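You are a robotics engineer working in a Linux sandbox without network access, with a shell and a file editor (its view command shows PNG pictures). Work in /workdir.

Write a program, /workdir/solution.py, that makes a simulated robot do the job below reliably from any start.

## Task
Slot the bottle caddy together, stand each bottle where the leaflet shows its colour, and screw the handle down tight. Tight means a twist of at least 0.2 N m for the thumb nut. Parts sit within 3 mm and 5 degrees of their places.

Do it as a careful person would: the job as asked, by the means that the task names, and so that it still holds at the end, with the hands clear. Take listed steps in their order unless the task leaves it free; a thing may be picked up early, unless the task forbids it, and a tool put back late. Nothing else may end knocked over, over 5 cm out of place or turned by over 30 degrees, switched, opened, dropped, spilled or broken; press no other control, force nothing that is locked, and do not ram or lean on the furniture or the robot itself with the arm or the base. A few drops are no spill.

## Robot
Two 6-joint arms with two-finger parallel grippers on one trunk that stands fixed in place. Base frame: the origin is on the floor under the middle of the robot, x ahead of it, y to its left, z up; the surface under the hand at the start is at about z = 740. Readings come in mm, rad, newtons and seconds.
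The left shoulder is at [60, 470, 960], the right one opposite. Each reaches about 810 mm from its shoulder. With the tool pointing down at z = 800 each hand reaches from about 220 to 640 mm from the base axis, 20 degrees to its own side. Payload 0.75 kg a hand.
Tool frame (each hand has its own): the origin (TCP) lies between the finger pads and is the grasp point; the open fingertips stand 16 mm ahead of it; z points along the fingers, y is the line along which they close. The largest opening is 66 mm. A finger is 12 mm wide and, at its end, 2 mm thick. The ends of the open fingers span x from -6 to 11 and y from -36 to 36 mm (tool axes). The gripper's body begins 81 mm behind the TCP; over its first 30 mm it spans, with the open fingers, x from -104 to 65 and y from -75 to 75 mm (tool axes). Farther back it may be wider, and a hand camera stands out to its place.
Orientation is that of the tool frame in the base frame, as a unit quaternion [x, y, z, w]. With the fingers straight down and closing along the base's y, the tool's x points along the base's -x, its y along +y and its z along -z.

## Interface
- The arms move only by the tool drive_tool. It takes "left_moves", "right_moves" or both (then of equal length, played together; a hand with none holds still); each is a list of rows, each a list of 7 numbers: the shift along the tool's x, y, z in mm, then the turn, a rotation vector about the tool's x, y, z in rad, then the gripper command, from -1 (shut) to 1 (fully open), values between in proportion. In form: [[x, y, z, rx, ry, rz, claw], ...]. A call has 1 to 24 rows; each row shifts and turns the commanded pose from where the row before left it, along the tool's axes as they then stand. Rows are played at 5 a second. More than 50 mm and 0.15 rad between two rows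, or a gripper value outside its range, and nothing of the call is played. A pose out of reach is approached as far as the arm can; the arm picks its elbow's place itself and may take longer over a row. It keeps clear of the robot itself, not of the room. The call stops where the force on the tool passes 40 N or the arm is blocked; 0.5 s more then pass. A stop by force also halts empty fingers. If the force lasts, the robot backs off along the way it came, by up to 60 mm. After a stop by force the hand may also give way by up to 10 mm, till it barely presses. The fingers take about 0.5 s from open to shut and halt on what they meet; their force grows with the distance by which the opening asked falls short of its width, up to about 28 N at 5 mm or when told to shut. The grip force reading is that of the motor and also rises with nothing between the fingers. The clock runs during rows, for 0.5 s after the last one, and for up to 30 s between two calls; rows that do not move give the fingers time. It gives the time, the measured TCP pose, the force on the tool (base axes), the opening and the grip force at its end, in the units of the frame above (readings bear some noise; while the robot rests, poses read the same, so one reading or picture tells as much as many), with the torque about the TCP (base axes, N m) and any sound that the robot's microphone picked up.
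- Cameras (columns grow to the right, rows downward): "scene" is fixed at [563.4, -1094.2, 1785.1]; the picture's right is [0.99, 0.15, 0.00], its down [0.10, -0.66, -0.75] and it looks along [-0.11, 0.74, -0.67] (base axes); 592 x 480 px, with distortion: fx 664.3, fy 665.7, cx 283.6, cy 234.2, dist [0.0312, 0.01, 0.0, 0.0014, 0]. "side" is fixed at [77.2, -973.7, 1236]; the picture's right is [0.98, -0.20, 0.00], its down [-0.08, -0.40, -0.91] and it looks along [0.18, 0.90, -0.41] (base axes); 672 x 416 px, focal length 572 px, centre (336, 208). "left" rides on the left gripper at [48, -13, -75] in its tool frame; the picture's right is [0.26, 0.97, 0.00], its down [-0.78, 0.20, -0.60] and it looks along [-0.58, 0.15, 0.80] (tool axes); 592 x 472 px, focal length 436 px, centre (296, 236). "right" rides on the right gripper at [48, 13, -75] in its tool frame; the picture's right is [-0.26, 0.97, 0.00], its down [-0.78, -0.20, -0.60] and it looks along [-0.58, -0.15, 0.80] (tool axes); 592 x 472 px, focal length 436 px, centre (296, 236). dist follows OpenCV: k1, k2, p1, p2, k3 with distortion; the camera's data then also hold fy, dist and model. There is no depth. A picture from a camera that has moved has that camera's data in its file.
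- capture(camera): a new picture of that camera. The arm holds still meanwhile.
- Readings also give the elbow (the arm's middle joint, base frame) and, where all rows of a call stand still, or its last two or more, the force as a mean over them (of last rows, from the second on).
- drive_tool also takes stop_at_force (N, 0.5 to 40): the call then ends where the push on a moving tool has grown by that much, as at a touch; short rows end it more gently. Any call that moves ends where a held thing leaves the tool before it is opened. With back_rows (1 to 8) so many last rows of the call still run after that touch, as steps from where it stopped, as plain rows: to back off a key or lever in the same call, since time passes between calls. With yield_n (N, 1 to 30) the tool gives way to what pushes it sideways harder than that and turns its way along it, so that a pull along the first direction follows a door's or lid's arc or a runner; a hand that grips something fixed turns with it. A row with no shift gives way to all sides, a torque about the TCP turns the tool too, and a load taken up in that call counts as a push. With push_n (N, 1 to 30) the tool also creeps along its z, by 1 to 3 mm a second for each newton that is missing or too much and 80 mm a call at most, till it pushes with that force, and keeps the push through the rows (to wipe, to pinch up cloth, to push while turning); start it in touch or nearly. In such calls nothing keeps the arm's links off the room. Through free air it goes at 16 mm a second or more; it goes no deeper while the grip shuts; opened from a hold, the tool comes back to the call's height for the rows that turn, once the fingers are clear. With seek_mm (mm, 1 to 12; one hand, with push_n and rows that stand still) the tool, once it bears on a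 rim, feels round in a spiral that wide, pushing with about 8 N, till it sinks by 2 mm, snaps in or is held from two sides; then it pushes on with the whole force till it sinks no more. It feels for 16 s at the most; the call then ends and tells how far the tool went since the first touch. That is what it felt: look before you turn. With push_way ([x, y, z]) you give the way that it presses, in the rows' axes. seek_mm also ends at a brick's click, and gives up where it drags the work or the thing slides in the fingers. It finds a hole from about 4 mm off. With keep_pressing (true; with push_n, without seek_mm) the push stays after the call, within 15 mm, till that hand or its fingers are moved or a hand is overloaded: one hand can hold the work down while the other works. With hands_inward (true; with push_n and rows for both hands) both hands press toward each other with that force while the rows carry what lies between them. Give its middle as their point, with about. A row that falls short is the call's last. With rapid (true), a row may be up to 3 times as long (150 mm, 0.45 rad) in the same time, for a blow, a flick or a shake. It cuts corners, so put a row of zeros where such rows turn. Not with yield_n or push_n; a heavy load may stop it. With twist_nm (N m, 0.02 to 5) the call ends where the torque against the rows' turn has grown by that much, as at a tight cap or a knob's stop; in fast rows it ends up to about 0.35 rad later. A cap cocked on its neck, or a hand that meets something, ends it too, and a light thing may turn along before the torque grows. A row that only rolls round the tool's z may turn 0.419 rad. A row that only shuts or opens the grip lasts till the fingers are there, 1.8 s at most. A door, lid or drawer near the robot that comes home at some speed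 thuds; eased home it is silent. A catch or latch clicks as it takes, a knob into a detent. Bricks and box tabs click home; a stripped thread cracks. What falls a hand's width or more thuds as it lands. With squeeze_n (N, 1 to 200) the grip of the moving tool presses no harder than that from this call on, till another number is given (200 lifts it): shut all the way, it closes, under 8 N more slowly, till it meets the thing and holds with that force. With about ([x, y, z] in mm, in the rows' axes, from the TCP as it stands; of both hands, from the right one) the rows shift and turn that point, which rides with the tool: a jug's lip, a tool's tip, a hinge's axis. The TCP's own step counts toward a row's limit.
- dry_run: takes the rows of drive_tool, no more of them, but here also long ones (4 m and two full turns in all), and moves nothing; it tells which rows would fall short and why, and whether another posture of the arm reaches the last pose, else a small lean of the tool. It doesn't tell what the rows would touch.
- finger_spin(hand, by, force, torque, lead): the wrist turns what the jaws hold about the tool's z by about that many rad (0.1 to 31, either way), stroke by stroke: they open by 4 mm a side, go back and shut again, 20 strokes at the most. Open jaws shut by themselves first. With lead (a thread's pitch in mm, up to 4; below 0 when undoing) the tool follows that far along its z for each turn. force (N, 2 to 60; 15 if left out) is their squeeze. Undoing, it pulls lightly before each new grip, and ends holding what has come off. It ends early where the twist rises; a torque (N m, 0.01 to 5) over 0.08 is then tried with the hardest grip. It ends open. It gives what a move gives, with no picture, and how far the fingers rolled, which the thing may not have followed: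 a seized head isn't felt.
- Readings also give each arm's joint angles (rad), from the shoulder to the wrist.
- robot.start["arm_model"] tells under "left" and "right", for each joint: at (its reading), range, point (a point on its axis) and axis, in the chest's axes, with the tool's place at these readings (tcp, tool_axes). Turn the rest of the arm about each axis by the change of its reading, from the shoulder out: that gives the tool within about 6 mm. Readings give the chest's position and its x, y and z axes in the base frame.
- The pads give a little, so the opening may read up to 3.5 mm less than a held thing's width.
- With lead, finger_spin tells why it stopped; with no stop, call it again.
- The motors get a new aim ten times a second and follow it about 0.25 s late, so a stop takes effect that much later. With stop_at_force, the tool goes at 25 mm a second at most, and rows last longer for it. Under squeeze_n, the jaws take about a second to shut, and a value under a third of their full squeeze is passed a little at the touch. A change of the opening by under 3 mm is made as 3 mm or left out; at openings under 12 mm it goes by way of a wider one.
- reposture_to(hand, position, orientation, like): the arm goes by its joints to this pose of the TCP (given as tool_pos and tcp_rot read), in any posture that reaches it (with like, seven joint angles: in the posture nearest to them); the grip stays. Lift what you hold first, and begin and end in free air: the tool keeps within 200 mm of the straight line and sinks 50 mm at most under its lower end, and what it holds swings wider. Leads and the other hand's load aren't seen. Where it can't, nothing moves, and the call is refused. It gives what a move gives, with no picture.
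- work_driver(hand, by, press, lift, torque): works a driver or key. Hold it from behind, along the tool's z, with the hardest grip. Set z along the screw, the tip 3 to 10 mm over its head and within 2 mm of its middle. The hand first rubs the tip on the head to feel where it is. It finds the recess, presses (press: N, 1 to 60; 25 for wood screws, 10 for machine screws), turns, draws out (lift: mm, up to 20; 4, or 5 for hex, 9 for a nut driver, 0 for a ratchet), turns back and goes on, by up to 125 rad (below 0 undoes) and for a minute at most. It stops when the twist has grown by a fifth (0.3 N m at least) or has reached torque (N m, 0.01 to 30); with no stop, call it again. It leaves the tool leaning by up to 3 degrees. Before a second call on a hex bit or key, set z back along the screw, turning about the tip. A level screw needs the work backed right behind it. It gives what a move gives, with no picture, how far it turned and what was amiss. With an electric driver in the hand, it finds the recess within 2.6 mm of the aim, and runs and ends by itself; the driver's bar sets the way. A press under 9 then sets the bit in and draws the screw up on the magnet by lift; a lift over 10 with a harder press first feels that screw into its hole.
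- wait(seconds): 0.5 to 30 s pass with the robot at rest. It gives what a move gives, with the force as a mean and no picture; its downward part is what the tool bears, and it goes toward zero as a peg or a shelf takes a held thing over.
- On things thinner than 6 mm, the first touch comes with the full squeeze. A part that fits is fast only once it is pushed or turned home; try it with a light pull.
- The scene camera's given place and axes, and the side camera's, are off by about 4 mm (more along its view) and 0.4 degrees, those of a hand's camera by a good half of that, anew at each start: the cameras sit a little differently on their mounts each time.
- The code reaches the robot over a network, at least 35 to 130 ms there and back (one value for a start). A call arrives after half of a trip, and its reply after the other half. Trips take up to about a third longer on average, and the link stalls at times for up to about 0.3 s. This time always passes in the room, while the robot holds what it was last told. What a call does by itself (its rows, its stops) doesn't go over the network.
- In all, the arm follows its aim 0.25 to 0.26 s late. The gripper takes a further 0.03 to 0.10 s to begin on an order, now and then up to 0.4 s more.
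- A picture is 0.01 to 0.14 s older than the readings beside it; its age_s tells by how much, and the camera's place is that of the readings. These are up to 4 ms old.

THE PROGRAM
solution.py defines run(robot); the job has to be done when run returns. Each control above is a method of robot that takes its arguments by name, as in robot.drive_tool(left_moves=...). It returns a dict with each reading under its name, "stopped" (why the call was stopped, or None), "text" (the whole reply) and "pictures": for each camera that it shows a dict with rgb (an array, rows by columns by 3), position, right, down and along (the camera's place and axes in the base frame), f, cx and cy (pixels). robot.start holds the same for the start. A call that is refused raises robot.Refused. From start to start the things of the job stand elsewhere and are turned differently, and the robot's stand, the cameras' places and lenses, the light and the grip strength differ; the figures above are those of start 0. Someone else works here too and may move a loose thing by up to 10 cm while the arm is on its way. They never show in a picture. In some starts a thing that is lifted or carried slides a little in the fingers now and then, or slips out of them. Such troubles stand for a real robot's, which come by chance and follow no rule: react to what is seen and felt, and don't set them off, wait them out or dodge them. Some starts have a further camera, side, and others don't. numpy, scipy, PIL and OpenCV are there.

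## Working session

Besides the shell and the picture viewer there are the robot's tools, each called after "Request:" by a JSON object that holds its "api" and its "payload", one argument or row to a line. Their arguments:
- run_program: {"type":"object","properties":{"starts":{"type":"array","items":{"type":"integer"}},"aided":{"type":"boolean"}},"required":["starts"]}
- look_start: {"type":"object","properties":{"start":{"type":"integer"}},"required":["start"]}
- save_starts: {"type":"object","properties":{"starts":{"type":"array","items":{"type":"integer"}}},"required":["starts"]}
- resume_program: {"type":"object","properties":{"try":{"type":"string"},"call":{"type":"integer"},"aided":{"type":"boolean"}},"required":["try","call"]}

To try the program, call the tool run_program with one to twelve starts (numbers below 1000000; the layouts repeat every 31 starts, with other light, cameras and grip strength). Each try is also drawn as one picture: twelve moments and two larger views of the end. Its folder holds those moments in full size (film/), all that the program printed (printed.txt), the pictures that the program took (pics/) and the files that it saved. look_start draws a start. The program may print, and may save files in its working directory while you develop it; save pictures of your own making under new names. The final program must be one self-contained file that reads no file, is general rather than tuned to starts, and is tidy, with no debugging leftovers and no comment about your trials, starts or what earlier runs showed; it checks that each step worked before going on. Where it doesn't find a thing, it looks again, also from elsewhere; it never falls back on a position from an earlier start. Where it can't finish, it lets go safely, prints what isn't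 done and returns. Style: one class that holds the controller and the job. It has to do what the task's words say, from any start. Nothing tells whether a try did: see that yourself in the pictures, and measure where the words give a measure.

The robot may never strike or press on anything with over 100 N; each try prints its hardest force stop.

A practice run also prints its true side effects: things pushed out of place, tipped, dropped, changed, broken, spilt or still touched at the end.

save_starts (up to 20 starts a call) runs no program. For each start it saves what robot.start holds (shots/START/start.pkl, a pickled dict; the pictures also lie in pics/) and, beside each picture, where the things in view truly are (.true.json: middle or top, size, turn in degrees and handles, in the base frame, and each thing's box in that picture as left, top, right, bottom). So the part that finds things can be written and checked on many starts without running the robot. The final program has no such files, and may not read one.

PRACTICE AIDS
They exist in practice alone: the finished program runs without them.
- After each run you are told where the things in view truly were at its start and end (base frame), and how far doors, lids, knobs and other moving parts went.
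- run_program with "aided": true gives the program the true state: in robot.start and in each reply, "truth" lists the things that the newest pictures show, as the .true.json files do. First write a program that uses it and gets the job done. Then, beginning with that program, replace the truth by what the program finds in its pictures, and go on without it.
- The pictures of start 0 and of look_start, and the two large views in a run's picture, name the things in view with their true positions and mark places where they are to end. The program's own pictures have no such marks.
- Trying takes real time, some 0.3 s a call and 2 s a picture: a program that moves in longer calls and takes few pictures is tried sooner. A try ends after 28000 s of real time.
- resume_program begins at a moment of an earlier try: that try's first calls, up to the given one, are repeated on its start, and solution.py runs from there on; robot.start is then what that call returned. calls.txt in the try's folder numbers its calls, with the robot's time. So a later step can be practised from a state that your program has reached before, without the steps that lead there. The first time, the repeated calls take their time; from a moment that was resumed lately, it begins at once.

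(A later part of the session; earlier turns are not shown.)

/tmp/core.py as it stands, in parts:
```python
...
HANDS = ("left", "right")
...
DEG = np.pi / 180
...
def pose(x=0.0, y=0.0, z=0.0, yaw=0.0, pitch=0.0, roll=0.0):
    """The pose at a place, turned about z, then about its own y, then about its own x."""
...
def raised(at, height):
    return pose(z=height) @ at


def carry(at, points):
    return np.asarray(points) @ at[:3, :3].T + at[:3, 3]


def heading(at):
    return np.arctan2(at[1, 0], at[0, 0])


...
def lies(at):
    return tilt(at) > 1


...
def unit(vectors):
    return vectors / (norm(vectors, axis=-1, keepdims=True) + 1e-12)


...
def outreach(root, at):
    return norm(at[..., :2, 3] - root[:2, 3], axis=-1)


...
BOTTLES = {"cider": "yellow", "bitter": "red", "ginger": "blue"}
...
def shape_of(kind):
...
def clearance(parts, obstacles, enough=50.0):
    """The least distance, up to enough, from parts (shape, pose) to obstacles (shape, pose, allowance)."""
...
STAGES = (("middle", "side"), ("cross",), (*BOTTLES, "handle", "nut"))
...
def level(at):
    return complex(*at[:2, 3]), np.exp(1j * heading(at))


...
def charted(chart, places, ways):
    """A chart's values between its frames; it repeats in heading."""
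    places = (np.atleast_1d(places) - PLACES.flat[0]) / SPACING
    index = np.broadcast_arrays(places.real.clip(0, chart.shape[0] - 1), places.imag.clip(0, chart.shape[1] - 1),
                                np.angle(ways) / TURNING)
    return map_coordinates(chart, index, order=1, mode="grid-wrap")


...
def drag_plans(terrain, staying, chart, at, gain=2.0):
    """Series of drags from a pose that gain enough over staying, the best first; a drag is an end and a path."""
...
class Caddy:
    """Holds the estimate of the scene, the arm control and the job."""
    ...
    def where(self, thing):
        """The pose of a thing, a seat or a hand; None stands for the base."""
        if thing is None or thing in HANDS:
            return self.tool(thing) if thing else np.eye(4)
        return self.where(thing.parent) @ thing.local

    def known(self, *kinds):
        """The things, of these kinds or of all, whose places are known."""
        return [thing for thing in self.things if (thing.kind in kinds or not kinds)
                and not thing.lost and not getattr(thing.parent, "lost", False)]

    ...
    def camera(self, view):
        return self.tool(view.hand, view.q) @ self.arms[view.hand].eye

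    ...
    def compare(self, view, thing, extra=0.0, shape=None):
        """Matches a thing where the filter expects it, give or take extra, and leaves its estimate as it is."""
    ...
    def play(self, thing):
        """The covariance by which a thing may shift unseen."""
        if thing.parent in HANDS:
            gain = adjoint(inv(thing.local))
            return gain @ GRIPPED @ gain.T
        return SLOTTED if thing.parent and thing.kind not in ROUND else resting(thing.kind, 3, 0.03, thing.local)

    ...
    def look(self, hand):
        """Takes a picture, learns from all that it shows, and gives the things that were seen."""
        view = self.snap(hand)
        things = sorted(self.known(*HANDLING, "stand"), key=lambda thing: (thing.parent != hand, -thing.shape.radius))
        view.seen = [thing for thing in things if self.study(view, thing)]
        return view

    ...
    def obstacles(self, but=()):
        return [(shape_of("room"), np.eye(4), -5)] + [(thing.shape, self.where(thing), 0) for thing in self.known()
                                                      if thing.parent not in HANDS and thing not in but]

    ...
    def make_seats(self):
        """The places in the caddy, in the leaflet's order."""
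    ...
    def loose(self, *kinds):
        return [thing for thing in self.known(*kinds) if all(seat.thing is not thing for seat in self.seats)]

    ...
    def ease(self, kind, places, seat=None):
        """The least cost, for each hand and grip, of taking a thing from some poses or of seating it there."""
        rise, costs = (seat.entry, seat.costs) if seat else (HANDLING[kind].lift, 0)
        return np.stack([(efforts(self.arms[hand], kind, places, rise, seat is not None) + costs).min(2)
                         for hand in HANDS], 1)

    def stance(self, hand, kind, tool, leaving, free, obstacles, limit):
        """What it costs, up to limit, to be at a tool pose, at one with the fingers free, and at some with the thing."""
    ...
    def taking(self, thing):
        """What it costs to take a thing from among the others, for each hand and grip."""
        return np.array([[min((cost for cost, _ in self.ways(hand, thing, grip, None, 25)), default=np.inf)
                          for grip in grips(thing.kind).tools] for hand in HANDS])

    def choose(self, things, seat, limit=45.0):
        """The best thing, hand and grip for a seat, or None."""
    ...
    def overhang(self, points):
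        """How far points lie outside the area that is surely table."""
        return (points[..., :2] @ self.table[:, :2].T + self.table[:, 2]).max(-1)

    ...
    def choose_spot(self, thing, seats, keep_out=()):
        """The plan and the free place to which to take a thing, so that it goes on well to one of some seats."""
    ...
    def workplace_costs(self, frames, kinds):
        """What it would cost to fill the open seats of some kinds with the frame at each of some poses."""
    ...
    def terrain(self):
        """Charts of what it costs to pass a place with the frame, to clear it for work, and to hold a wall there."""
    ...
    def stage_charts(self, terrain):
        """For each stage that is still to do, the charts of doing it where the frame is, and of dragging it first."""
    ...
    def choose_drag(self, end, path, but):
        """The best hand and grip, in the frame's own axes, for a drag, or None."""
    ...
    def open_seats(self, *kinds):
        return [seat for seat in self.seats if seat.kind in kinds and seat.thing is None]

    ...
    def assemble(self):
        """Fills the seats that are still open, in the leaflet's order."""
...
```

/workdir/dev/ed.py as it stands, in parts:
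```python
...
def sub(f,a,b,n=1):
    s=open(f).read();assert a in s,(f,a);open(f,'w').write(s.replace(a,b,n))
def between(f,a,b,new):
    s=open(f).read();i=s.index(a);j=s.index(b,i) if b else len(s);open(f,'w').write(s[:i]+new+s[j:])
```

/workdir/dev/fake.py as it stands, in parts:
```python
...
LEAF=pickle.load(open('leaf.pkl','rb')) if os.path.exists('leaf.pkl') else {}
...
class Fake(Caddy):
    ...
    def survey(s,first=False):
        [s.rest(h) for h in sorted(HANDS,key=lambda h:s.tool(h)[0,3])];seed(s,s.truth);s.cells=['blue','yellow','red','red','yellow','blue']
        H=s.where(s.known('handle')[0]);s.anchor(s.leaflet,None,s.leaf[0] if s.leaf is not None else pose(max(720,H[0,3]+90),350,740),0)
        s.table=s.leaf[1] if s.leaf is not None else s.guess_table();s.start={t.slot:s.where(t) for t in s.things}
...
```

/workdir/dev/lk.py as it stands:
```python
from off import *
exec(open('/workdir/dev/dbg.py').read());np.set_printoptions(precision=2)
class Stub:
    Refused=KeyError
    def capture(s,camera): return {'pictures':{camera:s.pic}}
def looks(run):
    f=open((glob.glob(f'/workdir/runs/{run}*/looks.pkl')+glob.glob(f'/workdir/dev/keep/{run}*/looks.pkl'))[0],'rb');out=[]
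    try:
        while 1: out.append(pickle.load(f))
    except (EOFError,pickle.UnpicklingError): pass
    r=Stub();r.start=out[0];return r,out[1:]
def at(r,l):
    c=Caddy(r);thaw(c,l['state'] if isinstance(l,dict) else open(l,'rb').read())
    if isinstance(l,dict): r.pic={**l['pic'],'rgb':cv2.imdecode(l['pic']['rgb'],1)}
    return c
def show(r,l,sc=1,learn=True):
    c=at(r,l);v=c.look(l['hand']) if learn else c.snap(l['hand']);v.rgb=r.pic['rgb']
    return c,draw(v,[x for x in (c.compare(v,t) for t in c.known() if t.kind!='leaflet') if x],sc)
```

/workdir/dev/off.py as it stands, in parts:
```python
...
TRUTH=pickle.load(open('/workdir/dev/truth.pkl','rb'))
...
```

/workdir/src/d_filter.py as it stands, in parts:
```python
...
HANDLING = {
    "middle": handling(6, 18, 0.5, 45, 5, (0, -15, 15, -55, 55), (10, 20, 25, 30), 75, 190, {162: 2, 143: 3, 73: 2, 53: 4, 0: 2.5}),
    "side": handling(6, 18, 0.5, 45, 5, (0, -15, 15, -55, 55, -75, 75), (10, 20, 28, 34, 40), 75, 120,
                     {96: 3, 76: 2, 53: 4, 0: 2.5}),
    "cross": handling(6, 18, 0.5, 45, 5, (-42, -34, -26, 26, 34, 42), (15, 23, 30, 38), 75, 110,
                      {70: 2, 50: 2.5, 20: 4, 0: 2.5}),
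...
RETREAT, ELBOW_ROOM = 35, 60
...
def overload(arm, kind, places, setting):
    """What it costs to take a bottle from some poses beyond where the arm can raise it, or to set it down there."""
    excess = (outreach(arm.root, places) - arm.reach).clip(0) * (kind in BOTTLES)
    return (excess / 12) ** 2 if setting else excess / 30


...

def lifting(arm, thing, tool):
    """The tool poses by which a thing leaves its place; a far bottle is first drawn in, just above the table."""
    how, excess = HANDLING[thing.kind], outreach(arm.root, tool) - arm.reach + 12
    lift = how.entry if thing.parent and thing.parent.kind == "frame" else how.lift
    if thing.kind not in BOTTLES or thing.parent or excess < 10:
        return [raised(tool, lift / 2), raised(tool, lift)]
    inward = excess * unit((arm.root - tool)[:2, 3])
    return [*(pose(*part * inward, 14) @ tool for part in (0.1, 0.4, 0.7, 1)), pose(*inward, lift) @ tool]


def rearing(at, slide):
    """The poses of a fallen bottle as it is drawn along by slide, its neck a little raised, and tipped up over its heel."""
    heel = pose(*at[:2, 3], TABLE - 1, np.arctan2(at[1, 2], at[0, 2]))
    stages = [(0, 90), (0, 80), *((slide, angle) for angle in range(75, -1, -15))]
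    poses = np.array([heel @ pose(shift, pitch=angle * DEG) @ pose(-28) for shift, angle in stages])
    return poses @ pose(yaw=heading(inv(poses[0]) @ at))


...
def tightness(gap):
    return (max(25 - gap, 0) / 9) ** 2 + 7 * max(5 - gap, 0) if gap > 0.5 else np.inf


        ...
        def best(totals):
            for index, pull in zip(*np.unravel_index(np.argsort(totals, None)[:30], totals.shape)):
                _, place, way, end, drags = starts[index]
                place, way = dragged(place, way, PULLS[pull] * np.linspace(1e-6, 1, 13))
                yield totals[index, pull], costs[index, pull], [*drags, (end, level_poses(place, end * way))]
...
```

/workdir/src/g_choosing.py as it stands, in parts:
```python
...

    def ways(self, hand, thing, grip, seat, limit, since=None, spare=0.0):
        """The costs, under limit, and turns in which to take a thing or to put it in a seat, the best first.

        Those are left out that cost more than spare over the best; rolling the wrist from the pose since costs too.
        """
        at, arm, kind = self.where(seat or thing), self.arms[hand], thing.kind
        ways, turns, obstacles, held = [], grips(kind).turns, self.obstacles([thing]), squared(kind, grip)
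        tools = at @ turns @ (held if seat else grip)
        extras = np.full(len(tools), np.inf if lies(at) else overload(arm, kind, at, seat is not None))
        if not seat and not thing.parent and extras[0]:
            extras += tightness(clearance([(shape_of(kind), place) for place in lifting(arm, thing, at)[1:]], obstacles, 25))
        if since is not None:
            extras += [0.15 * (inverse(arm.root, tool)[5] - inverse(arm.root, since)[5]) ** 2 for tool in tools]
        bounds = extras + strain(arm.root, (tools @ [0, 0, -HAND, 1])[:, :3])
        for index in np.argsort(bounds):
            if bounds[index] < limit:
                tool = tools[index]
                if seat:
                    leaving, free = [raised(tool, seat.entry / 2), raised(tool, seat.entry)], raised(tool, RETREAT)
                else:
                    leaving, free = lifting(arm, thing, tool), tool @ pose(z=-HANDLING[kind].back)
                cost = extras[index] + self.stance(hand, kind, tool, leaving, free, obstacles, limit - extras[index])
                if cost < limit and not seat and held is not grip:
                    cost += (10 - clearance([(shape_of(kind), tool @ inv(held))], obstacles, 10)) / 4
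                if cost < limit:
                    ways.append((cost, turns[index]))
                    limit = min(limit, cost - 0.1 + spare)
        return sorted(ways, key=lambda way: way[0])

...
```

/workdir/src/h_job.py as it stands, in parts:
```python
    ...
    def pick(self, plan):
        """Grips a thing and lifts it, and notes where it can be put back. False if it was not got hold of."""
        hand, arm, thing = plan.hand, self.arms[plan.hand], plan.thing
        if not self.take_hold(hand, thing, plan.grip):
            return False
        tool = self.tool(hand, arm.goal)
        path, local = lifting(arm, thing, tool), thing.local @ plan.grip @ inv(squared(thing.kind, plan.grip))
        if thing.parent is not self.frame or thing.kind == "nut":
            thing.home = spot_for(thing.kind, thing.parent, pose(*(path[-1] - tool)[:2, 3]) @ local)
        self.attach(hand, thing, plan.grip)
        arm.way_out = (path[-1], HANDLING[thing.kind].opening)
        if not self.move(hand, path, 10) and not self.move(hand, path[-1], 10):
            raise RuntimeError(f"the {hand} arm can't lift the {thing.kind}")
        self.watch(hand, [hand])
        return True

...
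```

```bash
cd /workdir && cat src/e_looking.py
```

```text
    # ------------------------------------------------------------ looking

    def blank_view(self, hand, q):
        picture = self.robot.start["pictures"][hand]
        view = SimpleNamespace(hand=hand, q=q, size=picture["rgb"].shape[:2], focal=picture["f"],
                               centre=np.array([picture["cx"], picture["cy"]]) - 0.5, width=self.width(hand))
        view.mask = finger_mask(view, self.arms[hand].eye, view.width)
        view.parts = self.parts(OTHER[hand])
        return view

    def snap(self, hand):
        arm = self.arms[hand]
        picture = self.robot.capture(camera=hand)["pictures"][hand]
        view = self.blank_view(hand, inverse(shoulder(hand), self.camera_reading(picture) @ inv(arm.mount)))
        develop(view, picture["rgb"])
        tint(view, arm.cast)
        return view

    def camera(self, view):
        return self.tool(view.hand, view.q) @ self.arms[view.hand].eye

    def scenery(self, view, but=()):
        """All that may hide something in a view: shapes, their poses and a margin for each."""
        return ([(shape, at, 3.0) for shape, at in view.parts] + [(shape_of("room"), np.eye(4), 0.0)]
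                + [(thing.shape, self.where(thing), 0.0) for thing in self.known() if thing not in but])

    def compare(self, view, thing, extra=0.0, shape=None):
        """Matches a thing where the filter expects it, give or take extra, and leaves its estimate as it is."""
        self.drift_to(view.hand, view.q)
        if thing.parent == OTHER[view.hand]:
            self.drift_to(thing.parent, self.joints(thing.parent))
        at, sway, camera = self.where(thing), self.sway(thing), self.sway(view.hand, view.q)
        if thing.parent == view.hand:
            at, sway = self.tool(view.hand, view.q) @ thing.local, camera.copy()
            sway[:, thing.slot:thing.slot + 6] = adjoint(at)
        slot, back = self.arms[view.hand].slot, inv(self.camera(view))
        camera[:, slot + 12:slot + 18] = adjoint(self.camera(view))
        gain = inv(adjoint(at)) @ (sway - camera)
        but = [other for other in self.things if other is thing or (shape and other.parent is thing)]
        blockers = [(other, back @ place, margin) for other, place, margin in self.scenery(view, but)]
        result = match(view, shape or thing.shape, back @ at, gain @ self.covariance @ gain.T + extra, blockers, self.rng)
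        if result:
            result.gain, result.extra = gain, extra
            if thing.kind in BOTTLES and thing.parent:
                result.noise += glass_noise(inv(back @ at)[:3, 3], result.points)
        return result

    def see_fingers(self, view):
        """Finds how the camera really sits on the hand from the edges of both fingers."""
        arm = self.arms[view.hand]
        points = np.vstack([finger_shape(side).marks + [0, side * view.width / 2, 0] for side in (-1, 1)])
        ways = np.vstack([finger_shape(side).mark_ways for side in (-1, 1)])

        def sampler(at):
            inside = (np.abs(project(view, carry(at, points)) - view.centre) < view.centre - 6).all(1)
            return points[inside], unit(np.cross(ways, points - inv(at)[:3, 3]))[inside]
        gain = np.zeros((6, len(self.covariance)))
        gain[:, arm.slot + 12:arm.slot + 18] = -adjoint(arm.eye)
        result = match(view, finger_shape(1), inv(arm.eye), gain @ self.covariance @ gain.T, [], self.rng, sampler)
        if result and result.fit > 0.55:
            result.gain, result.noise = gain, np.diag(np.square([0.6, 0.2, 0.4, 0.003, 0.003, 0.003]))
            self.absorb(result)
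            view.mask = finger_mask(view, arm.eye, view.width)

    def play(self, thing):
        """The covariance by which a thing may shift unseen."""
        if thing.parent in HANDS:
            gain = adjoint(inv(thing.local))
            return gain @ GRIPPED @ gain.T
        return SLOTTED if thing.parent and thing.kind not in ROUND else resting(thing.kind, 3, 0.03, thing.local)

    def study(self, view, thing):
        """Updates the filter with a thing's match in a view, and tells whether it was seen."""
        best, least = self.compare(view, thing), 0.42
        if best is None:
            return False
        for scale in (1, 3, 8) if thing.parent in HANDS else (1, 3):
            if best.count > 40 and best.fit < (0.75 if thing.parent in HANDS else 0.55):
                wider = self.compare(view, thing, scale ** 2 * self.play(thing))
                if wider and wider.count > 40 and wider.merit > best.merit + 0.15 * best.fit + 0.02 * scale:
                    best, least = wider, 0.46 + 0.02 * scale
        if best.fit < least or best.colour < (0.1 if best.fit > 0.62 and best.count > 100 else 0.3):
            thing.misses += best.count > 40
            return False
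        self.loosen(thing, best.extra)
        thing.misses = 0
        for _ in range(4):
            self.absorb(best)
            best = norm(best.step * IN_MM) > 2.5 and self.compare(view, thing)
            if not best or best.fit < 0.42:
                break
        return True

    def look(self, hand):
        """Takes a picture, learns from all that it shows, and gives the things that were seen."""
        view = self.snap(hand)
        things = sorted(self.known(*HANDLING, "stand"), key=lambda thing: (thing.parent != hand, -thing.shape.radius))
        view.seen = [thing for thing in things if self.study(view, thing)]
        return view

    def free(self, seats, *kinds):
        return [seat for seat in seats if not any(self.at_seat(thing, seat) for thing in self.known(*kinds))]

    def vacancies(self, thing):
        """The free places in the stand and the caddy into which a thing may have dropped."""
        kinds = BOTTLES if thing.kind in BOTTLES else [thing.kind]
        return self.free([seat for seat in (thing.home, *self.seats) if seat and seat.parent and seat.kind in kinds], *kinds)

    def has_room(self, thing, at):
        """Whether the other things leave room for one at a pose."""
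        others = self.obstacles([other for other in self.things if thing in (other, other.parent)])
        return (clearance([(thing.shape, at)], others, 0) > -6
                and all(outreach(at, self.where(twin)) > 15 for twin in self.known(thing.kind) if twin is not thing))

    def hunches(self, thing, shape, views):
        """Where a lost thing might be: a view that shows the place, and what anchor() needs to put it there."""
        along = thing.local[:3, 0] if thing is self.frame and self.seats else np.zeros(3)
        rests = [np.eye(4), FALLEN] if thing.kind in BOTTLES and self.seats else [np.eye(4)]
        for rest in rests if thing.kind not in BOARDS else ():
            options = []
            for view in views:
                left = unclaimed(view, self.camera(view), self.scenery(view))
                options += [(score, view, at) for score, at in guesses(left, self.camera(view), shape, rest, self.rng)]
            spread = resting(thing.kind, min(20, 0.2 * thing.shape.radius), 0.15, rest)
            for _, view, at in sorted(options, key=lambda option: -option[0])[:12]:
                yield view, (None, at @ pose(yaw=np.pi * (at[:3, 0] @ along < 0)) @ rest, spread)
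        for seat, view in product(self.vacancies(thing), views):
            yield view, (seat.parent, seat.local, 4 * SLOTTED)

    def find(self, thing, views):
        """Searches some views for a thing that is anywhere on the table, or in a place that fits it."""
        riders = [(other.shape, other.local) for other in self.things if other.parent is thing is self.stand]
        shape = joined([*riders, (thing.shape, np.eye(4))]) if riders else None
        thing.lost, matches = True, []
        for view, place in list(self.hunches(thing, shape or thing.shape, views)):
            self.anchor(thing, *place)
            result = self.compare(view, thing, shape=shape)
            if (result and result.fit > 0.45 and result.colour > 0.45 and result.count > 0.25 * len(thing.shape.points)
                    and (thing.parent or self.has_room(thing, thing.local @ step_pose(result.step)))):
                matches.append((result.merit + 0.05 * np.log(result.count), result, view, place))
        for _, result, first, place in sorted(matches, key=lambda found: -found[0])[:4]:
            self.anchor(thing, *place)
            self.absorb(result)
            if sum(self.vote(view, thing, shape) for view in (first, *views)) > 0:
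                return True
        thing.parent, thing.lost = None, True
        return False

    def vote(self, view, thing, shape):
        """1 if a view shows a newly found thing, which it then places better; -1 if it should and doesn't."""
        result = self.compare(view, thing, shape=shape)
        if not result or result.count < max(40, 0.15 * len(thing.shape.points)):
            return 0
        if result.fit < 0.42 or result.colour < 0.3:
            return -1
        self.absorb(result)
        return 1

    def read_leaflet(self, views):
        for view in views:
            found = self.leaflet.lost and leaflet_dots(view, self.camera(view))
            if found:
                self.anchor(self.leaflet, None, found[0], 0)
                self.cells = found[1]

    def interpret(self, views):
        """Checks what is known against the views of a survey, and searches them for what is not."""
        for kind in ("frame", "leaflet", "stand", *BOARDS, *reversed(BOTTLES), "handle", "nut"):
            if kind == "leaflet":
                self.read_leaflet(views)
                continue
            for thing in self.known(kind):
                thing.misses = 0
                if not any([self.study(view, thing) for view in views]) and thing.misses and thing.parent is None:
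                    thing.lost = True
            for thing in self.things:
                if thing.kind == kind and thing.lost:
                    self.find(thing, views)

    def survey(self, first=False):
        """Looks over the whole table with both hands, and again from other places while something is missing.

        Later surveys look from somewhat different places, and do without a part till its turn comes.
        """
        views = []
        for outlooks in OUTLOOKS:
            for hand in sorted(HANDS, key=lambda hand: -self.tool(hand)[0, 3]):
                self.rest(OTHER[hand])
                for x, y, z, yaw, lean in outlooks if first else self.rng.normal(outlooks, (25, 25, 0, 12, 3)):
                    if self.try_travel(hand, pose(x, SIDE[hand] * y, z) @ pointing(SIDE[hand] * yaw * DEG, lean * DEG)):
                        self.set_claw(hand, OPENING)
                        views.append(self.snap(hand))
                if self.table is None:
                    self.calibrate(hand, [view for view in views if view.hand == hand])
            self.interpret(views)
            if len(self.known()) == len(self.things):
                break
        missing = [thing.kind for thing in (self.things if first else (self.frame, self.leaflet)) if thing.lost]
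        if missing:
            raise RuntimeError("can't find the " + ", the ".join(missing))
        if self.table is None:
            self.table = self.table_outline(views)

    def calibrate(self, hand, views):
        if not views:
            raise RuntimeError(f"the {hand} hand gets no view of the table")
        arm = self.arms[hand]
        arm.cast = table_cast(views).astype(np.float32)
        for view in views:
            tint(view, arm.cast)
            self.see_fingers(view)

    def table_outline(self, views):
        """The half planes of the table: each side lies a little short of where the grey round the things ends."""
        points = np.array(list(product(range(100, 1000, 10), range(-900, 1000, 10), [TABLE])))
        votes = np.zeros(len(points))
        for view in views:
            back, cast = inv(self.camera(view)), self.arms[view.hand].cast
            grey = norm(cv2.blur(view.chroma.astype(np.float32), (7, 7)) - cast, axis=2) < 0.045
            free = in_sight(view, points, back, [(shape, back @ at, 20) for shape, at, _ in self.scenery(view)])
            votes += free * np.where(lookup(grey, project(view, carry(back, points))), 1, -1)
        feet = np.vstack([carry(self.where(thing), thing.shape.corners[thing.shape.corners[:, 2] < 12])
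                          for thing in self.known()])

        def side(facing, angles):
            along = pose(yaw=facing)[:3, 1]
            near, options = np.abs(points @ along - (feet @ along).mean()) < 0.6 * np.ptp(feet @ along), []
            for outward in (pose(yaw=facing + angle * DEG)[:3, 0] for angle in angles):
                least = (feet @ outward).max()
                strips = ((points[near] @ outward - least) / 5).clip(0).astype(int)
                scores = np.cumsum(np.bincount(strips, np.interp(votes[near], (-1, 0, 1), (-3, -0.2, 1))))
                options.append((scores.max(), [*outward[:2], -least - max(0, 5 * scores.argmax() - 10)]))
            return max(options)[1]
        front = side(np.pi, range(-25, 26))
        return np.array([front, *(side(np.arctan2(front[1], front[0]) + k * np.pi / 2, [0]) for k in (1, 2, 3))])
```

```bash
cd /workdir/dev && cat > wd.py <<'E'
# wd.py run: accepted wide matches of things that are not held; error (relative to the frame) before and after
from lk import *
NAME={'stand':'stand','middle':'middle','side':'side','cross':'cross','handle':'handle','nut':'nut','frame':'frame'}
for run in sys.argv[1:]:
    r,L=looks(run)
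    for i,l in enumerate(L):
        c=at(r,l)
        if not c.seats: continue
        T=l['truth']; f=[t for t in T if 'frame' in t['name']]
        if not f: continue
        def err(t):
            p=carry(c.where(t),t.shape.middle)[:2]-(c.where(c.frame)[:2,3]-f[0]['centre'][:2])*(t is not c.frame)
            return min((norm(p-x['centre'][:2]) for x in T if t.kind in x['name']),default=99)
        st=Caddy.study
        def study(v,t):
            e0=err(t); rec=[]
            lo=c.loosen; c.loosen=lambda th,s:(rec.append(np.any(s)),lo(th,s)); ab=c.absorb; res=[]; c.absorb=lambda x:(res.append(x),ab(x))
            ok=st(c,v,t); del c.loosen,c.absorb
            if ok and rec[0] and t.parent not in HANDS:
                print(run[-3:],i,l['hand'][0],t.kind,getattr(t.parent,'kind','-'),'d%d'%norm((c.camera(v)-c.where(t))[:3,3]),'n%d/%d'%(res[0].count,len(t.shape.points)),'fit%d'%(100*res[0].fit),'err %.0f>%.0f'%(e0,err(t)),flush=True)
            return ok
        c.study=study; c.look(l['hand'])
E
(./py wd.py 039_start211 039_start209 039_start215 > /tmp/w1.txt 2>&1 &) ; timeout 560 ./py wd.py 039_start213 039_start212 039_start214 > /tmp/w2.txt 2>&1; cat /tmp/w1.txt /tmp/w2.txt | awk '{print $4,$5,$6,$7,$8,$10,$1"#"$2}' | sort -k1,2 -k3.2n | awk '{k=$1" "$2; if(k!=p) printf "\n%s: ",k; p=k; printf "%s %s %s %s; ",$3,$4,$5,$6}' | cut -c1-1500
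```

```text
bitter -: d449 n70/178 fit75 5>2; d466 n48/178 fit63 0>0; d593 n47/178 fit58 6>4; d682 n86/178 fit61 4>3; 
bitter frame: d233 n126/178 fit54 2>0; d234 n115/178 fit54 2>1; d234 n125/178 fit57 2>0; d271 n61/178 fit70 1>2; d273 n46/178 fit76 0>0; d301 n54/178 fit64 1>0; d307 n45/178 fit69 1>1; d382 n110/178 fit61 1>0; d384 n92/178 fit58 1>1; d431 n80/178 fit83 0>2; d441 n56/178 fit73 1>1; d574 n58/178 fit60 1>0; d590 n49/178 fit71 1>1; 
cider -: d884 n108/178 fit69 2>4; d884 n75/178 fit64 2>2; 
cider frame: d234 n150/178 fit64 1>1; d250 n89/178 fit65 0>1; d251 n45/178 fit66 1>1; d253 n87/178 fit68 1>1; d262 n59/178 fit65 1>2; d270 n50/178 fit80 1>2; d276 n79/178 fit67 1>1; d298 n56/178 fit75 1>3; d298 n60/178 fit75 1>1; d299 n70/178 fit71 1>1; d301 n44/178 fit68 0>1; d335 n164/178 fit68 0>2; d370 n113/178 fit67 1>1; d371 n73/178 fit75 0>1; d372 n133/178 fit66 1>1; d376 n166/178 fit49 1>2; d377 n63/178 fit62 2>1; d377 n64/178 fit65 1>2; d393 n82/178 fit70 1>1; d395 n92/178 fit64 0>1; d412 n166/178 fit68 1>2; d421 n167/178 fit65 0>1; d455 n202/178 fit67 1>1; 
cross frame: d205 n47/436 fit68 0>0; d259 n49/436 fit59 1>1; d275 n42/436 fit69 1>3; d295 n100/436 fit67 1>0; d296 n49/436 fit66 0>1; d329 n47/436 fit85 1>1; d338 n109/436 fit77 0>1; d339 n108/436 fit75 1>1; d357 n61/436 fit66 2>2; d358 n66/436 fit80 1>0; d361 n44/436 fit73 3>1; d370 n58/436 fit69 2>1; d389 n81/436 fit88 2>1; d430 n142/436 fit66 1>0; 
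cross stand: d199 n102/436 fit89 9>5; d199 n74/436 fit70 7>12; d208 n113/436 fit50 12>10; d625 n237/436 fit52 8>12; d631 n188/436 fit67 6>4; 
ginger -: d256 n159/178 fit52 7>2; d309 n48/178 fit74 4>4; d577 n57/178 fit72 4>0; d589 n53/178 fit54 3>20; d602 n47/178 fit58 4>1; d609 n79/178 fit65 14>1; d627 n46/178 fit71 1>4; d667 n56/178 fit61 2>3; d685 n126/178 fit63 2>1; d694 n150/178 fit67 0>2; d706 n90/178 fit69 1>2; d717 n53/178 fit73 3>1; d738 n170/178 fit63 3>5; d782 n73/178 fit70 1>3; d812 n151/178 fit72 3>1; d813 n120/178 fit67 1>4; d951 n59/178 fit64 2>3; 
ginger frame: d252 n132/178 fit61 2>1; d254 n144/178 fit57 1>1; d257 n137/178 fit57 1>1; d287 n55/178 fit64 0>1; d293 n49/178 fit60 0>1; d316 n196/178 fit56 1>4; d317 n54/178 fit76 0>1; d323 n42/178 fit70 1>2; d342 n138/178 fit56 1>0; d413 n45/178 fit73 1>2; d482 n76/178 fit62 1>1; 
middle frame: d162 n53/452 fit60 0>0; d236 n68/452 fit67 0>1; d256 n64/452 fit68 1>3; d261 n99/452 fit60 0>0; d308 n62/452 fit59 1>3; d309 n169/452 fit51 1>1; d312 n46/452 fit88 1>1; d344 n42/452 fit76 1>1; d358 n172/452 fit54 1>0; d359 n54/452 fit52 1>2; d411 n74/452 fit62 1>1; d411 n85/452 fit82 1>1; d436 n75/452 fit67 1>1; d477 n119/452 fit58 1>0; 
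nut -: d300 n58/171 fit75 3>1; d490 n49/171 fit63 0>1; d494 n64/171 fit63 1>3; d652 n45/171 fit62 2>3; d704 n78/171 fit61 3>2; 
side frame: d231 n62/452 fit65 0>0; d254 n57/452 fit69 0>1; d285 n44/452 fit74 1>1; d291 n46/452 fit50 0>2; d325 n41/452 fit77 1>1; d329 n92/452 fit83 1>2; d418 n48/452 fit85 1>1; d493 n183/452 fit57 2>1; 
stand -: d208 n549/1516 fit62 19>12; d212 n307/1516 fit78 6>2; d213 n373/1516 fit85 1>0; d458 n808/1516 fit76 6>1; d481 n92/1516 fit59 1>2; d503 n92/1516 fit88 4>2; d543 n86/1516 fit69 8>2; d584 n126/1516 fit64 7>15; d600 n133/1516 fit65 1>7; d636 n462/1516 fit70 99>99; d638 n735/1516 fit57 11>8; d641 n93/1516 fit81 2>7; d644 n116/1516 fit54 0>2; 
```

```bash
cd /workdir/dev && cat > /tmp/e.py <<'E'
from ed import *
between(D,'def lifting(arm, thing, tool):','def rearing(at, slide):','')
sub(G,'''    def ways(self, hand, thing, grip, seat, limit, since=None, spare=0.0):''','''    def way_off(self, hand, thing):
        """The cost of the best way for a thing to leave its place, and the shifts along it.

        A bottle that stands too far out to be raised is first drawn in, just above the table.
        """
        how, arm, at, options = HANDLING[thing.kind], self.arms[hand], self.where(thing), []
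        lift, out = how.entry if thing.parent is self.frame else how.lift, (at - arm.root)[:2, 3]
        if thing.kind not in BOTTLES or thing.parent or norm(out) < arm.reach - 2:
            return 0, np.array([pose(z=lift / 2), pose(z=lift)])
        for swing in (0, -5, 5, -10, 10):
            inward = pose(yaw=swing * DEG)[:2, :2] @ unit(out) * (arm.reach - 12) - out
            shifts = np.array([*(pose(*part * inward, 14) for part in (0.1, 0.4, 0.7, 1)), pose(*inward, lift)])
            room = clearance([(shape_of(thing.kind), place) for place in shifts[1:] @ at], self.obstacles([thing]), 25)
            options.append((abs(swing) / 3 + tightness(room), shifts))
            if room >= 25:
                break
        return min(options, key=lambda option: option[0])

    def ways(self, hand, thing, grip, seat, limit, since=None, spare=0.0):''')
sub(G,'''        extras = np.full(len(tools), np.inf if lies(at) else overload(arm, kind, at, seat is not None))
        if not seat and not thing.parent and extras[0]:
            extras += tightness(clearance([(shape_of(kind), place) for place in lifting(arm, thing, at)[1:]], obstacles, 25))
''','''        toll, shifts = (0, [pose(z=seat.entry / 2), pose(z=seat.entry)]) if seat else self.way_off(hand, thing)
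        extras = np.full(len(tools), np.inf if lies(at) else toll + overload(arm, kind, at, seat is not None))
''')
sub(G,'''                if seat:
                    leaving, free = [raised(tool, seat.entry / 2), raised(tool, seat.entry)], raised(tool, RETREAT)
                else:
                    leaving, free = lifting(arm, thing, tool), tool @ pose(z=-HANDLING[kind].back)
                cost = extras[index] + self.stance(hand, kind, tool, leaving, free, obstacles, limit - extras[index])
''','''                free = raised(tool, RETREAT) if seat else tool @ pose(z=-HANDLING[kind].back)
                cost = extras[index] + self.stance(hand, kind, tool, shifts @ tool, free, obstacles, limit - extras[index])
''')
sub(H,'''        path, local = lifting(arm, thing, tool), thing.local''','''        path, local = self.way_off(hand, thing)[1] @ tool, thing.local''')
sub(E,'''        best, least = self.compare(view, thing), 0.42
        if best is None:
            return False
        for scale in (1, 3, 8) if thing.parent in HANDS else (1, 3):
            if best.count > 40 and best.fit < (0.75 if thing.parent in HANDS else 0.55):
                wider = self.compare(view, thing, scale ** 2 * self.play(thing))
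                if wider and wider.count > 40 and wider.merit''','''        best, least, held = self.compare(view, thing), 0.42, thing.parent in HANDS
        if best is None:
            return False
        enough = 40 if held else max(60, 0.2 * len(thing.shape.points))
        for scale in (1, 3, 8) if held else (1, 3):
            if best.count > enough and best.fit < (0.75 if held else 0.55):
                wider = self.compare(view, thing, scale ** 2 * self.play(thing))
                if wider and wider.count > enough and wider.merit''')
E
cat ed.py; ./py /tmp/e.py; grep -n "lifting" ../src/*.py *.py | grep -v m_res | cut -c1-150; grep -n "def rearing" -B4 -A2 ../src/d_filter.py; cat fake.py all.sh
```

```text
import os
os.chdir('/workdir')
A,B,C,D,E,F,G,H=sorted('src/'+f for f in os.listdir('src') if f.endswith('.py'))
def sub(f,a,b,n=1):
    s=open(f).read();assert a in s,(f,a);open(f,'w').write(s.replace(a,b,n))
def between(f,a,b,new):
    s=open(f).read();i=s.index(a);j=s.index(b,i) if b else len(s);open(f,'w').write(s[:i]+new+s[j:])
89-    return (strain(arm.root, wrists) + strain(arm.root, wrists + rise * UP)
90-            + overload(arm, kind, places, setting)[:, None, None])
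91-
92-
93:def rearing(at, slide):
94-    """The poses of a fallen bottle as it is drawn along by slide, its neck a little raised, and tipped up over its heel."""
95-    heel = pose(*at[:2, 3], TABLE - 1, np.arctan2(at[1, 2], at[0, 2]))
"""kinematic rehearsal of the planner on true layouts"""
from off import *
import traceback
LEAF=pickle.load(open('leaf.pkl','rb')) if os.path.exists('leaf.pkl') else {}
FRONT=pickle.load(open('front.pkl','rb'));FRONT[7]=[-1,0,215];FRONT[25]=[-1,0,215]
class Fake(Caddy):
    def __init__(s,start,things,leaf=None):
        s.layout=start;s.q=None;s.log=[];s.n=collections.Counter();s.trail=[]
        Caddy.__init__(s,Replay(start));s.q={h:s.arms[h].goal for h in HANDS};s.w={h:66. for h in HANDS};s.truth=things;s.leaf=leaf
    def joints(s,h): return Caddy.joints(s,h) if s.q is None else s.q[h]
    def width(s,h): return s.w[h]
    def synchronise(s,h): s.arms[h].synced=True
    def follow(s,h,path,push=None,**o):
        s.q[h]=s.arms[h].goal=path[-1];s.n['rows']+=len(path);s.n['calls']+=1
        if min(map(slack,path))<-.03: s.log.append(f'!slack{min(map(slack,path)):.2f}')
        return True
    def set_claw(s,h,w): s.w[h]=w or s.wanted
    def take_hold(s,h,t,g): s.wanted=HANDLING[t.kind].width;return Caddy.take_hold(s,h,t,g)
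    def look(s,h): s.n['pics']+=1;return SimpleNamespace(hand=h,seen=s.known())
    def survey(s,first=False):
        [s.rest(h) for h in sorted(HANDS,key=lambda h:s.tool(h)[0,3])];seed(s,s.truth);s.cells=['blue','yellow','red','red','yellow','blue']
        H=s.where(s.known('handle')[0]);s.anchor(s.leaflet,None,s.leaf[0] if s.leaf is not None else pose(max(720,H[0,3]+90),350,740),0)
        s.table=s.leaf[1] if s.leaf is not None else s.guess_table();s.start={t.slot:s.where(t) for t in s.things}
    def guess_table(s):
        feet=np.vstack([carry(s.where(t),t.shape.corners[t.shape.corners[:,2]<12]) for t in s.known()])[:,:2]
        n=min((np.array([np.cos(a),np.sin(a)]) for a in np.arange(168,193)*DEG),key=lambda n:(feet@n).max()-feet.mean(0)@n)
        return np.array([np.array(FRONT[s.layout])+[0,0,12],[0,1,-620],[0,-1,-max(560,-feet[:,1].min())],[1,0,-850]])
    def screw(s,h,nut): s.let_go(h,'nut');return True
    def pick(s,p): s.log.append(f"{p.thing.kind[:3]}{p.hand[0].upper()}{np.degrees(np.arccos(-p.grip[2,2])):.0f}:{p.cost:.0f}");return Caddy.pick(s,p)
    def park(s,t,*a): s.log.append('P');return Caddy.park(s,t,*a)
    def face(s,*a,**k):
        if not V: return False
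        ok=Caddy.face(s,*a,**k)
        if not ok: s.log.append('(blind)')
        return ok
    def drag(s,h,g,path):
        Caddy.drag(s,h,g,path);F=s.where(s.frame);s.log.append(f'D{h[0].upper()}({F[0,3]:.0f},{F[1,3]:.0f},{heading(F)/DEG%180:.0f})')
def one(st,things=None):
    c=Fake(st%31,things or TRUTH[st],LEAF.get(st%31));t0=time.time();res='ok'
    try: c.survey();c.seats=c.make_seats();c.assemble()
    except RuntimeError as e: res='FAIL '+str(e)+' @'+'/'.join(f.name for f in traceback.extract_tb(e.__traceback__)[2:] )
    F=c.start[c.frame.slot];c.log=[x for x in c.log if x[0] in 'PD!(' or int(x.split(':')[1])>(13 if 'cro' in x else 10)];print(st,f'{time.time()-t0:.0f}s ({F[0,3]:.0f},{F[1,3]:.0f},{heading(F)/DEG%180:.0f})',' '.join(c.log),dict(c.n) if V else '',res,flush=True);return c
V=0
if __name__=='__main__':
    V=len(sys.argv)>2
    for st in eval(sys.argv[1]): one(st)
cd /workdir/dev;(python t17.py "${1:-range(31)}[::2]" x > /tmp/a.txt 2>&1 & python t17.py "${1:-range(31)}[1::2]" x >/tmp/b.txt 2>&1; wait; cat /tmp/a.txt /tmp/b.txt)
```

```bash
cd /workdir/dev && cat t17.py; sed -n 1,40p off.py | cut -c1-220; cat > /tmp/s.py <<'E'
from lk import *
r,L=looks('039_start208'); c=at(r,'/workdir/runs/039_start208/state_484_fill.bin')
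seat=c.open_seats('ginger')[0]; t=c.loose('ginger')[0]
for h in HANDS: print(h,c.way_off(h,t)[0],c.way_off(h,t)[1][-1][:3,3])
print(c.taking(t)); p=c.choose([t],seat); print(p and (p.hand,p.cost))
p,s=c.choose_spot(t,[seat]); print(p and (p.hand,p.cost,c.where(s)[:3,3]))
E
./py /tmp/s.py
```

```text
from fake import *
NAMES=['fore','wrist','f-','f+','body','load']
def why(c,hand,q,width,but=()):
    arm=c.arms[hand];P=arm_parts(hand,arm.root,q,width)[1:];out=[]
    for n,p in zip(NAMES,P):
        for t in c.known():
            if t not in but and t.parent not in HANDS: out.append((round(clearance([p],[(t.shape,c.where(t),0)],40)),n,t.kind))
        out.append((round(clearance([p],[(shape_of('room'),np.eye(4),0)],40)),n,'room'))
        if not but: out.append((round(clearance([p],[(s,a,18) for s,a in c.parts(OTHER[hand])],40)),n,'other'))
    return sorted(out)[:2]
def seat_why(c,seat,n=2):
    kind=seat.kind;o=[]
    for h in HANDS[:1 if kind in BOARDS else 2]:
        e=efforts(c.arms[h].root,kind,c.where(seat),seat.entry,True)[0]+seat.costs
        o+=[(b,h,*i) for i,b in np.ndenumerate(e)]
    for b,h,g,t in sorted(o)[:n]:
        tool=c.where(seat)@grips(kind).turns[t]@grips(kind).tools[g];print(' ',kind,c.where(seat)[:2,3],round(b,1),h,g,t,end=' ')
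        for r in (0,seat.entry): q=inverse(c.arms[h].root,raised(tool,r));print(q,round(awkwardness(q),1),why(c,h,q,HANDLING[kind].opening,[None])[0],end=' ')
        print('take',[round(c.taking(t)[HANDS.index(h),g],1) for t in c.loose(kind)])
if __name__=='__main__':
    old=Caddy.route
    def route(s,h,goal,b):
        r=old(s,h,goal,b)
        if r is None and b<20: print('  no route',h,s.arms[h].goal,why(s,h,s.arms[h].goal,s.w[h]),'->',goal,why(s,h,goal,s.w[h]),forward(s.arms[h].root,s.arms[h].goal)[:3,3],forward(s.arms[h].root,goal)[:3,3])
        return r
    Fake.route=route
    for st in eval(sys.argv[1]):
        c=one(st)
        k=[k for k in HANDLING if c.open_seats(k)]
        if k and len(sys.argv)>2: seat_why(c,max(c.open_seats(k[0]),key=lambda s:c.where(s)[0,3]))
"""offline helpers: replay logged pictures through the filter"""
import os
os.environ['OMP_NUM_THREADS']='1'
import pickle,sys,time,glob,collections
src=''.join(open('/workdir/src/'+f).read() for f in sorted(os.listdir('/workdir/src')) if f.endswith('.py'))
open('/tmp/core.py','w').write(src)
exec(compile(src,'/tmp/core.py','exec'),globals())
cv2.setNumThreads(1)
np.set_printoptions(precision=2,suppress=True,linewidth=180,legacy='1.25')
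TRUTH=pickle.load(open('/workdir/dev/truth.pkl','rb'))
class Replay:
    Refused=KeyError
    def __init__(s,start): s.start=pickle.load(open(f'/workdir/shots/{start}/start.pkl','rb'))
    def capture(s,camera): return {'pictures':{camera:s.pic}}
def load(c,l):
    c.reading=l['r'];c.robot.pic=l['pic'];v=c.snap(l['cam']);v.rgb=l['pic']['rgb'];return v
def kind_of(n):
    for k in('frame','stand','middle','side','cross','cider','bitter','ginger','handle','nut'):
        if k in n: return k
def seed(c,things,sd=1.):
    things=[t for t in things if t['centre'][1]>-600]
    m=[t for t in things if 'middle' in t['name']][0];x=[t for t in things if 'cross' in t['name']][0]
    S=pose(*m['centre'][:2],740,m['yaw']*DEG)
    if (inv(S)@np.r_[x['centre'],1])[1]<0: S=S@pose(yaw=np.pi)
    c.anchor(c.stand,None,S,resting('stand',sd,.01))
    for t in things:
        k=kind_of(t['name'])
        if k and k not in BOARDS+('stand',):
            th=[x for x in c.things if x.kind==k and x.lost][0]
            c.anchor(th,None,pose(*t['centre'][:2],740,t['yaw']*DEG*(k not in ROUND)),resting(k,sd,.01))
def draw(v,results,sc=1,mask=False):
    im=cv2.resize(v.rgb[:,:,::-1].copy(),None,fx=sc,fy=sc,interpolation=cv2.INTER_CUBIC)
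    if mask:
        m=cv2.resize(v.mask.astype(np.uint8),None,fx=sc,fy=sc,interpolation=0);im[cv2.morphologyEx(m,cv2.MORPH_GRADIENT,np.ones((2,2)))>0]=(255,0,255)
    for r in results:
        for u,w in zip(r.pixels,r.weight): cv2.circle(im,tuple(((u+.5)*sc).astype(int)),1 if sc>=2 else 0,(0,int(255*w),int(255*(1-w))),-1)
    return cv2.rotate(im,cv2.ROTATE_180)
def sheet(ims,n,name='a'):
    ims=list(ims)
    while len(ims)%n: ims.append(ims[0]*0)
left 3.3333333333333335 [-62.49 202.32  35.  ]
right 2.9611047440268154 [-49.06 -99.77  35.  ]
[[  inf   inf   inf   inf   inf   inf   inf   inf   inf]
 [  inf   inf   inf  8.61  6.53   inf   inf 10.08  6.5 ]]
('right', 14.75082184569063)
('right', 10.986304727233689, array([ 520., -260.,  740.]))
```

```bash
cd /workdir/dev && cat > stress.py <<'E'
# stress.py seeds: rehearsal with jittered layouts, varied reach and things moved by someone else
from fake import *
import fake,copy
class Stress(Fake):
    def take_hold(s,h,t,g):
        s.count+=1
        if s.count in s.moments and t.parent is None and t.kind!='frame':
            at=s.where(t)
            for _ in range(50):
                a,d=s.R.uniform(0,6.3),s.R.uniform(40,100); new=pose(d*np.cos(a),d*np.sin(a))@at
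                near=min(outreach(x.root,new) for x in s.arms.values())
                if clearance([(t.shape,raised(new,1))],s.obstacles([t]),15)>=15 and s.overhang(carry(new,t.shape.corners)).max()<-15 and near<max(680,min(outreach(x.root,at) for x in s.arms.values())):
                    t.local=new; s.log.append(f'!M{t.kind[:3]}({new[0,3]:.0f},{new[1,3]:.0f})'); return False
        return Fake.take_hold(s,h,t,g)
def go(k):
    R=np.random.default_rng(k); st=k%31; things=copy.deepcopy(TRUTH[st]); off=R.normal(0,5,2)
    for t in things: t['centre']=np.array(t['centre'],float); t['centre'][:2]+=off+R.normal(0,2,2)
    c=Stress(st,things,LEAF.get(st)); c.R=R; c.count=0; c.moments=R.integers(1,24,2); t0=time.time(); res='ok'
    for a in c.arms.values(): a.reach=R.choice([600,600,580])
    try: c.survey();c.seats=c.make_seats();c.assemble()
    except RuntimeError as e: res='FAIL '+str(e)+' @'+'/'.join(f.name for f in traceback.extract_tb(e.__traceback__)[2:])
    c.log=[x for x in c.log if x[0] in 'PD!(' or int(x.split(':')[1])>(15 if 'cro' in x else 14)]; print(k,st,f'{time.time()-t0:.0f}s',' '.join(c.log),res,flush=True); return c
if __name__=='__main__':
    for k in eval(sys.argv[1]): go(k)
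E
(./py stress.py "range(0,62,2)" > /tmp/a.txt 2>&1 &); (./py stress.py "range(1,62,2)" > /tmp/b.txt 2>&1 &); sleep 570; cat /tmp/a.txt /tmp/b.txt | cut -c1-250
```

```text
0 0 35s P P P P P DL(387,66,162) DR(383,5,138) DR(336,-61,106) !Mhan(626,272) ok
2 2 40s P P P DL(495,189,110) DL(409,100,73) DL(335,-30,101) !Mbit(322,-251) !Mbit(374,-335) P P ok
4 4 42s P P !Mgin(412,-92) P DL(400,126,97) P P DR(347,-31,78) DL(330,-41,84) P ok
6 6 30s P P DL(452,-56,49) DL(370,7,90) DR(370,-43,90) !Mbit(427,-243) ok
8 8 16s P P P P FAIL no hand can take the side to its place @fill
10 10 34s P P P P !Mnut(347,-110) DR(419,15,175) DL(430,54,158) DR(430,-66,120) DR(412,-127,144) P hanL40:18 ok
12 12 36s P P DR(446,-28,167) DR(400,-118,125) DR(351,-62,128) DR(352,-113,143) DR(367,-37,176) DR(353,-92,151) !Mhan(608,309) ok
14 14 36s P P P DL(411,121,6) DL(422,17,47) DL(415,20,51) DR(450,0,69) DL(373,-42,99) P !Mnut(378,-432) P ok
16 16 37s P P P P !Mnut(332,130) DL(393,-64,108) DR(331,41,89) DR(330,-64,89) !Mhan(526,156) ok
18 18 32s P P P DR(406,-198,37) DR(345,-113,78) DL(353,-9,82) DR(350,-59,84) P hanL28:17 P !Mnut(526,44) ok
20 20 34s P P DL(433,53,132) DR(333,35,90) DR(333,-70,90) !Mgin(468,-570) P !Mnut(281,-47) ok
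22 22 35s P !Mgin(474,-98) P P DL(443,129,118) DR(398,140,102) DR(432,4,103) DL(430,-41,109) P ginR33:28 !Mgin(578,-408) P ok
24 24 37s P P !Mcid(449,-111) P P !Mnut(302,231) DL(508,139,0) DL(482,29,40) DL(429,53,64) DL(333,-48,96) ok
26 26 32s P P P P P DL(408,77,164) DL(448,-19,26) DR(418,-120,51) DL(330,-143,81) !Mcid(563,-392) P hanL28:15 !Mhan(511,73) ok
28 28 33s P P P P !Mnut(381,-169) DL(403,86,162) DL(407,114,150) DR(409,18,121) DR(327,-57,82) ok
30 30 29s P !Mbit(451,-223) P P P DR(386,55,168) DR(420,-64,132) DR(341,-74,100) ok
1 1 36s P P P P DL(398,104,114) DR(358,-42,87) !Mhan(636,426) P !Mnut(405,-102) ok
3 3 41s !slack-0.06 P P P P P P P DL(424,102,74) DL(365,-1,95) !Mcid(637,377) !Mcid(654,465) P ok
5 5 29s P P DR(451,-101,58) DL(369,-117,90) DR(369,-42,90) P DL(396,-40,78) DL(353,-163,92) !Mnut(481,-415) ok
7 7 35s P P P DL(411,-64,118) DR(331,19,96) DR(334,-56,94) P !Mnut(370,482) ok
9 9 24s P P DR(536,-86,176) DR(429,-20,158) DR(441,-38,164) DR(430,-21,171) DR(454,-109,141) DR(427,-139,123) !Mnut(330,-404) ok
11 11 37s P P P P DR(489,3,1) DL(409,78,156) DR(439,-21,130) DR(361,-33,97) P ok
13 13 38s P P DL(380,30,118) DR(334,-10,94) DL(331,-38,97) P hanL40:17 !Mhan(627,504) P ok
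15 15 32s P !Mbit(401,-235) P P P DL(502,77,134) DR(429,99,114) DR(390,-48,87) !Mbit(650,-426) ok
17 17 40s P P P P P DL(478,118,115) DR(395,36,77) DL(338,-65,99) !Mbit(392,-270) ok
19 19 36s P P P DL(415,56,99) DR(359,-44,77) DL(332,-60,88) !Mcid(360,-432) !Mhan(654,320) P ok
21 21 31s P P DR(414,-77,35) DL(431,-21,48) DL(331,-3,90) !Mbit(598,-384) !Mgin(351,465) ok
23 23 31s P P P P DR(461,-143,29) DR(460,-211,52) DR(378,-145,93) DR(365,-73,96) DR(369,-60,98) DL(379,-40,93) DR(371,-40,89) !Mcid(646,-508) !Mcid(697,-465) P ok
25 25 37s P !Mcid(396,-216) P P P P DR(412,45,155) DR(342,-28,113) !Mbit(615,-287) P ok
27 27 32s P DL(476,140,165) DL(423,41,24) DR(469,5,49) DL(350,-68,81) P cidR45:16 P !Mnut(359,272) !Mnut(416,-59) ok
29 29 31s P P DL(390,54,112) DR(341,-38,85) !Mbit(565,-360) !Mbit(649,-336) P ok
31 0 33s P P P P P DL(385,66,162) DR(382,-49,124) DR(336,-84,99) ok
```

```bash
cd /workdir/dev && sleep 500; cat /tmp/a.txt /tmp/b.txt | awk '$1>31' | grep -v " ok$" | cut -c1-250; cat /tmp/a.txt /tmp/b.txt | wc -l; cat > /tmp/s.py <<'E'
from stress import *
from t17 import why
c=go(int(sys.argv[1]))
for t in c.known(): print(t.kind,c.where(t)[:2,3].round(),round(heading(c.where(t))/DEG),end='; ')
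k=[k for k in HANDLING if c.open_seats(k)][0]
for seat in c.open_seats(k):
    print('\nseat',c.where(seat)[:2,3],c.ease(k,c.where(seat),seat)[0].min(1),[ (c.taking(t).min(1),(c.taking(t)+c.ease(k,c.where(seat),seat)[0]).min(1)) for t in c.loose(k)], c.choose(c.loose(k),seat,200.))
ter=c.terrain(); stage,*later=c.stage_charts(ter); at=c.where(c.frame)
print(charted(stage[0],*level(at)),charted(stage[1],*level(at)),stage[0].min(), c.workplace_costs(np.array([at]*10),STAGES[0])[0])
P=drag_plans(ter,*stage,at); print(len(P),[bool(c.choose_drag(*d[0],[])) for d in P[:20]])
E
./py /tmp/s.py 8 | cut -c1-900
```

```text
39 8 18s P !Mbit(513,-198) P P P DR(413,63,101) P FAIL no hand can take the side to its place @fill
62
8 8 16s P P P P FAIL no hand can take the side to its place @fill
frame [379.  33.] -90; stand [273. 331.] -83; leaflet [720. 350.] 0; side [198. 322.] -83; side [447.  33.] 90; middle [379.  33.] -90; cross [311. 336.] -83; cross [349. 340.] -83; handle [444. 422.] 91; cider [ 228. -331.] 0; bitter [ 560. -340.] -15; ginger [ 540. -480.] -45; cider [ 340. -340.] -15; bitter [ 398. -438.] 0; ginger [ 438. -293.] 0; nut [215. -74.] 0; nut [512. -35.] 0; 
seat [310.59  32.61] [0.21 0.42] [(array([inf, inf]), array([inf, inf]))] None
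[65.58] [65.58] 59.342832986688265 0.20868188683072417
0 []
```

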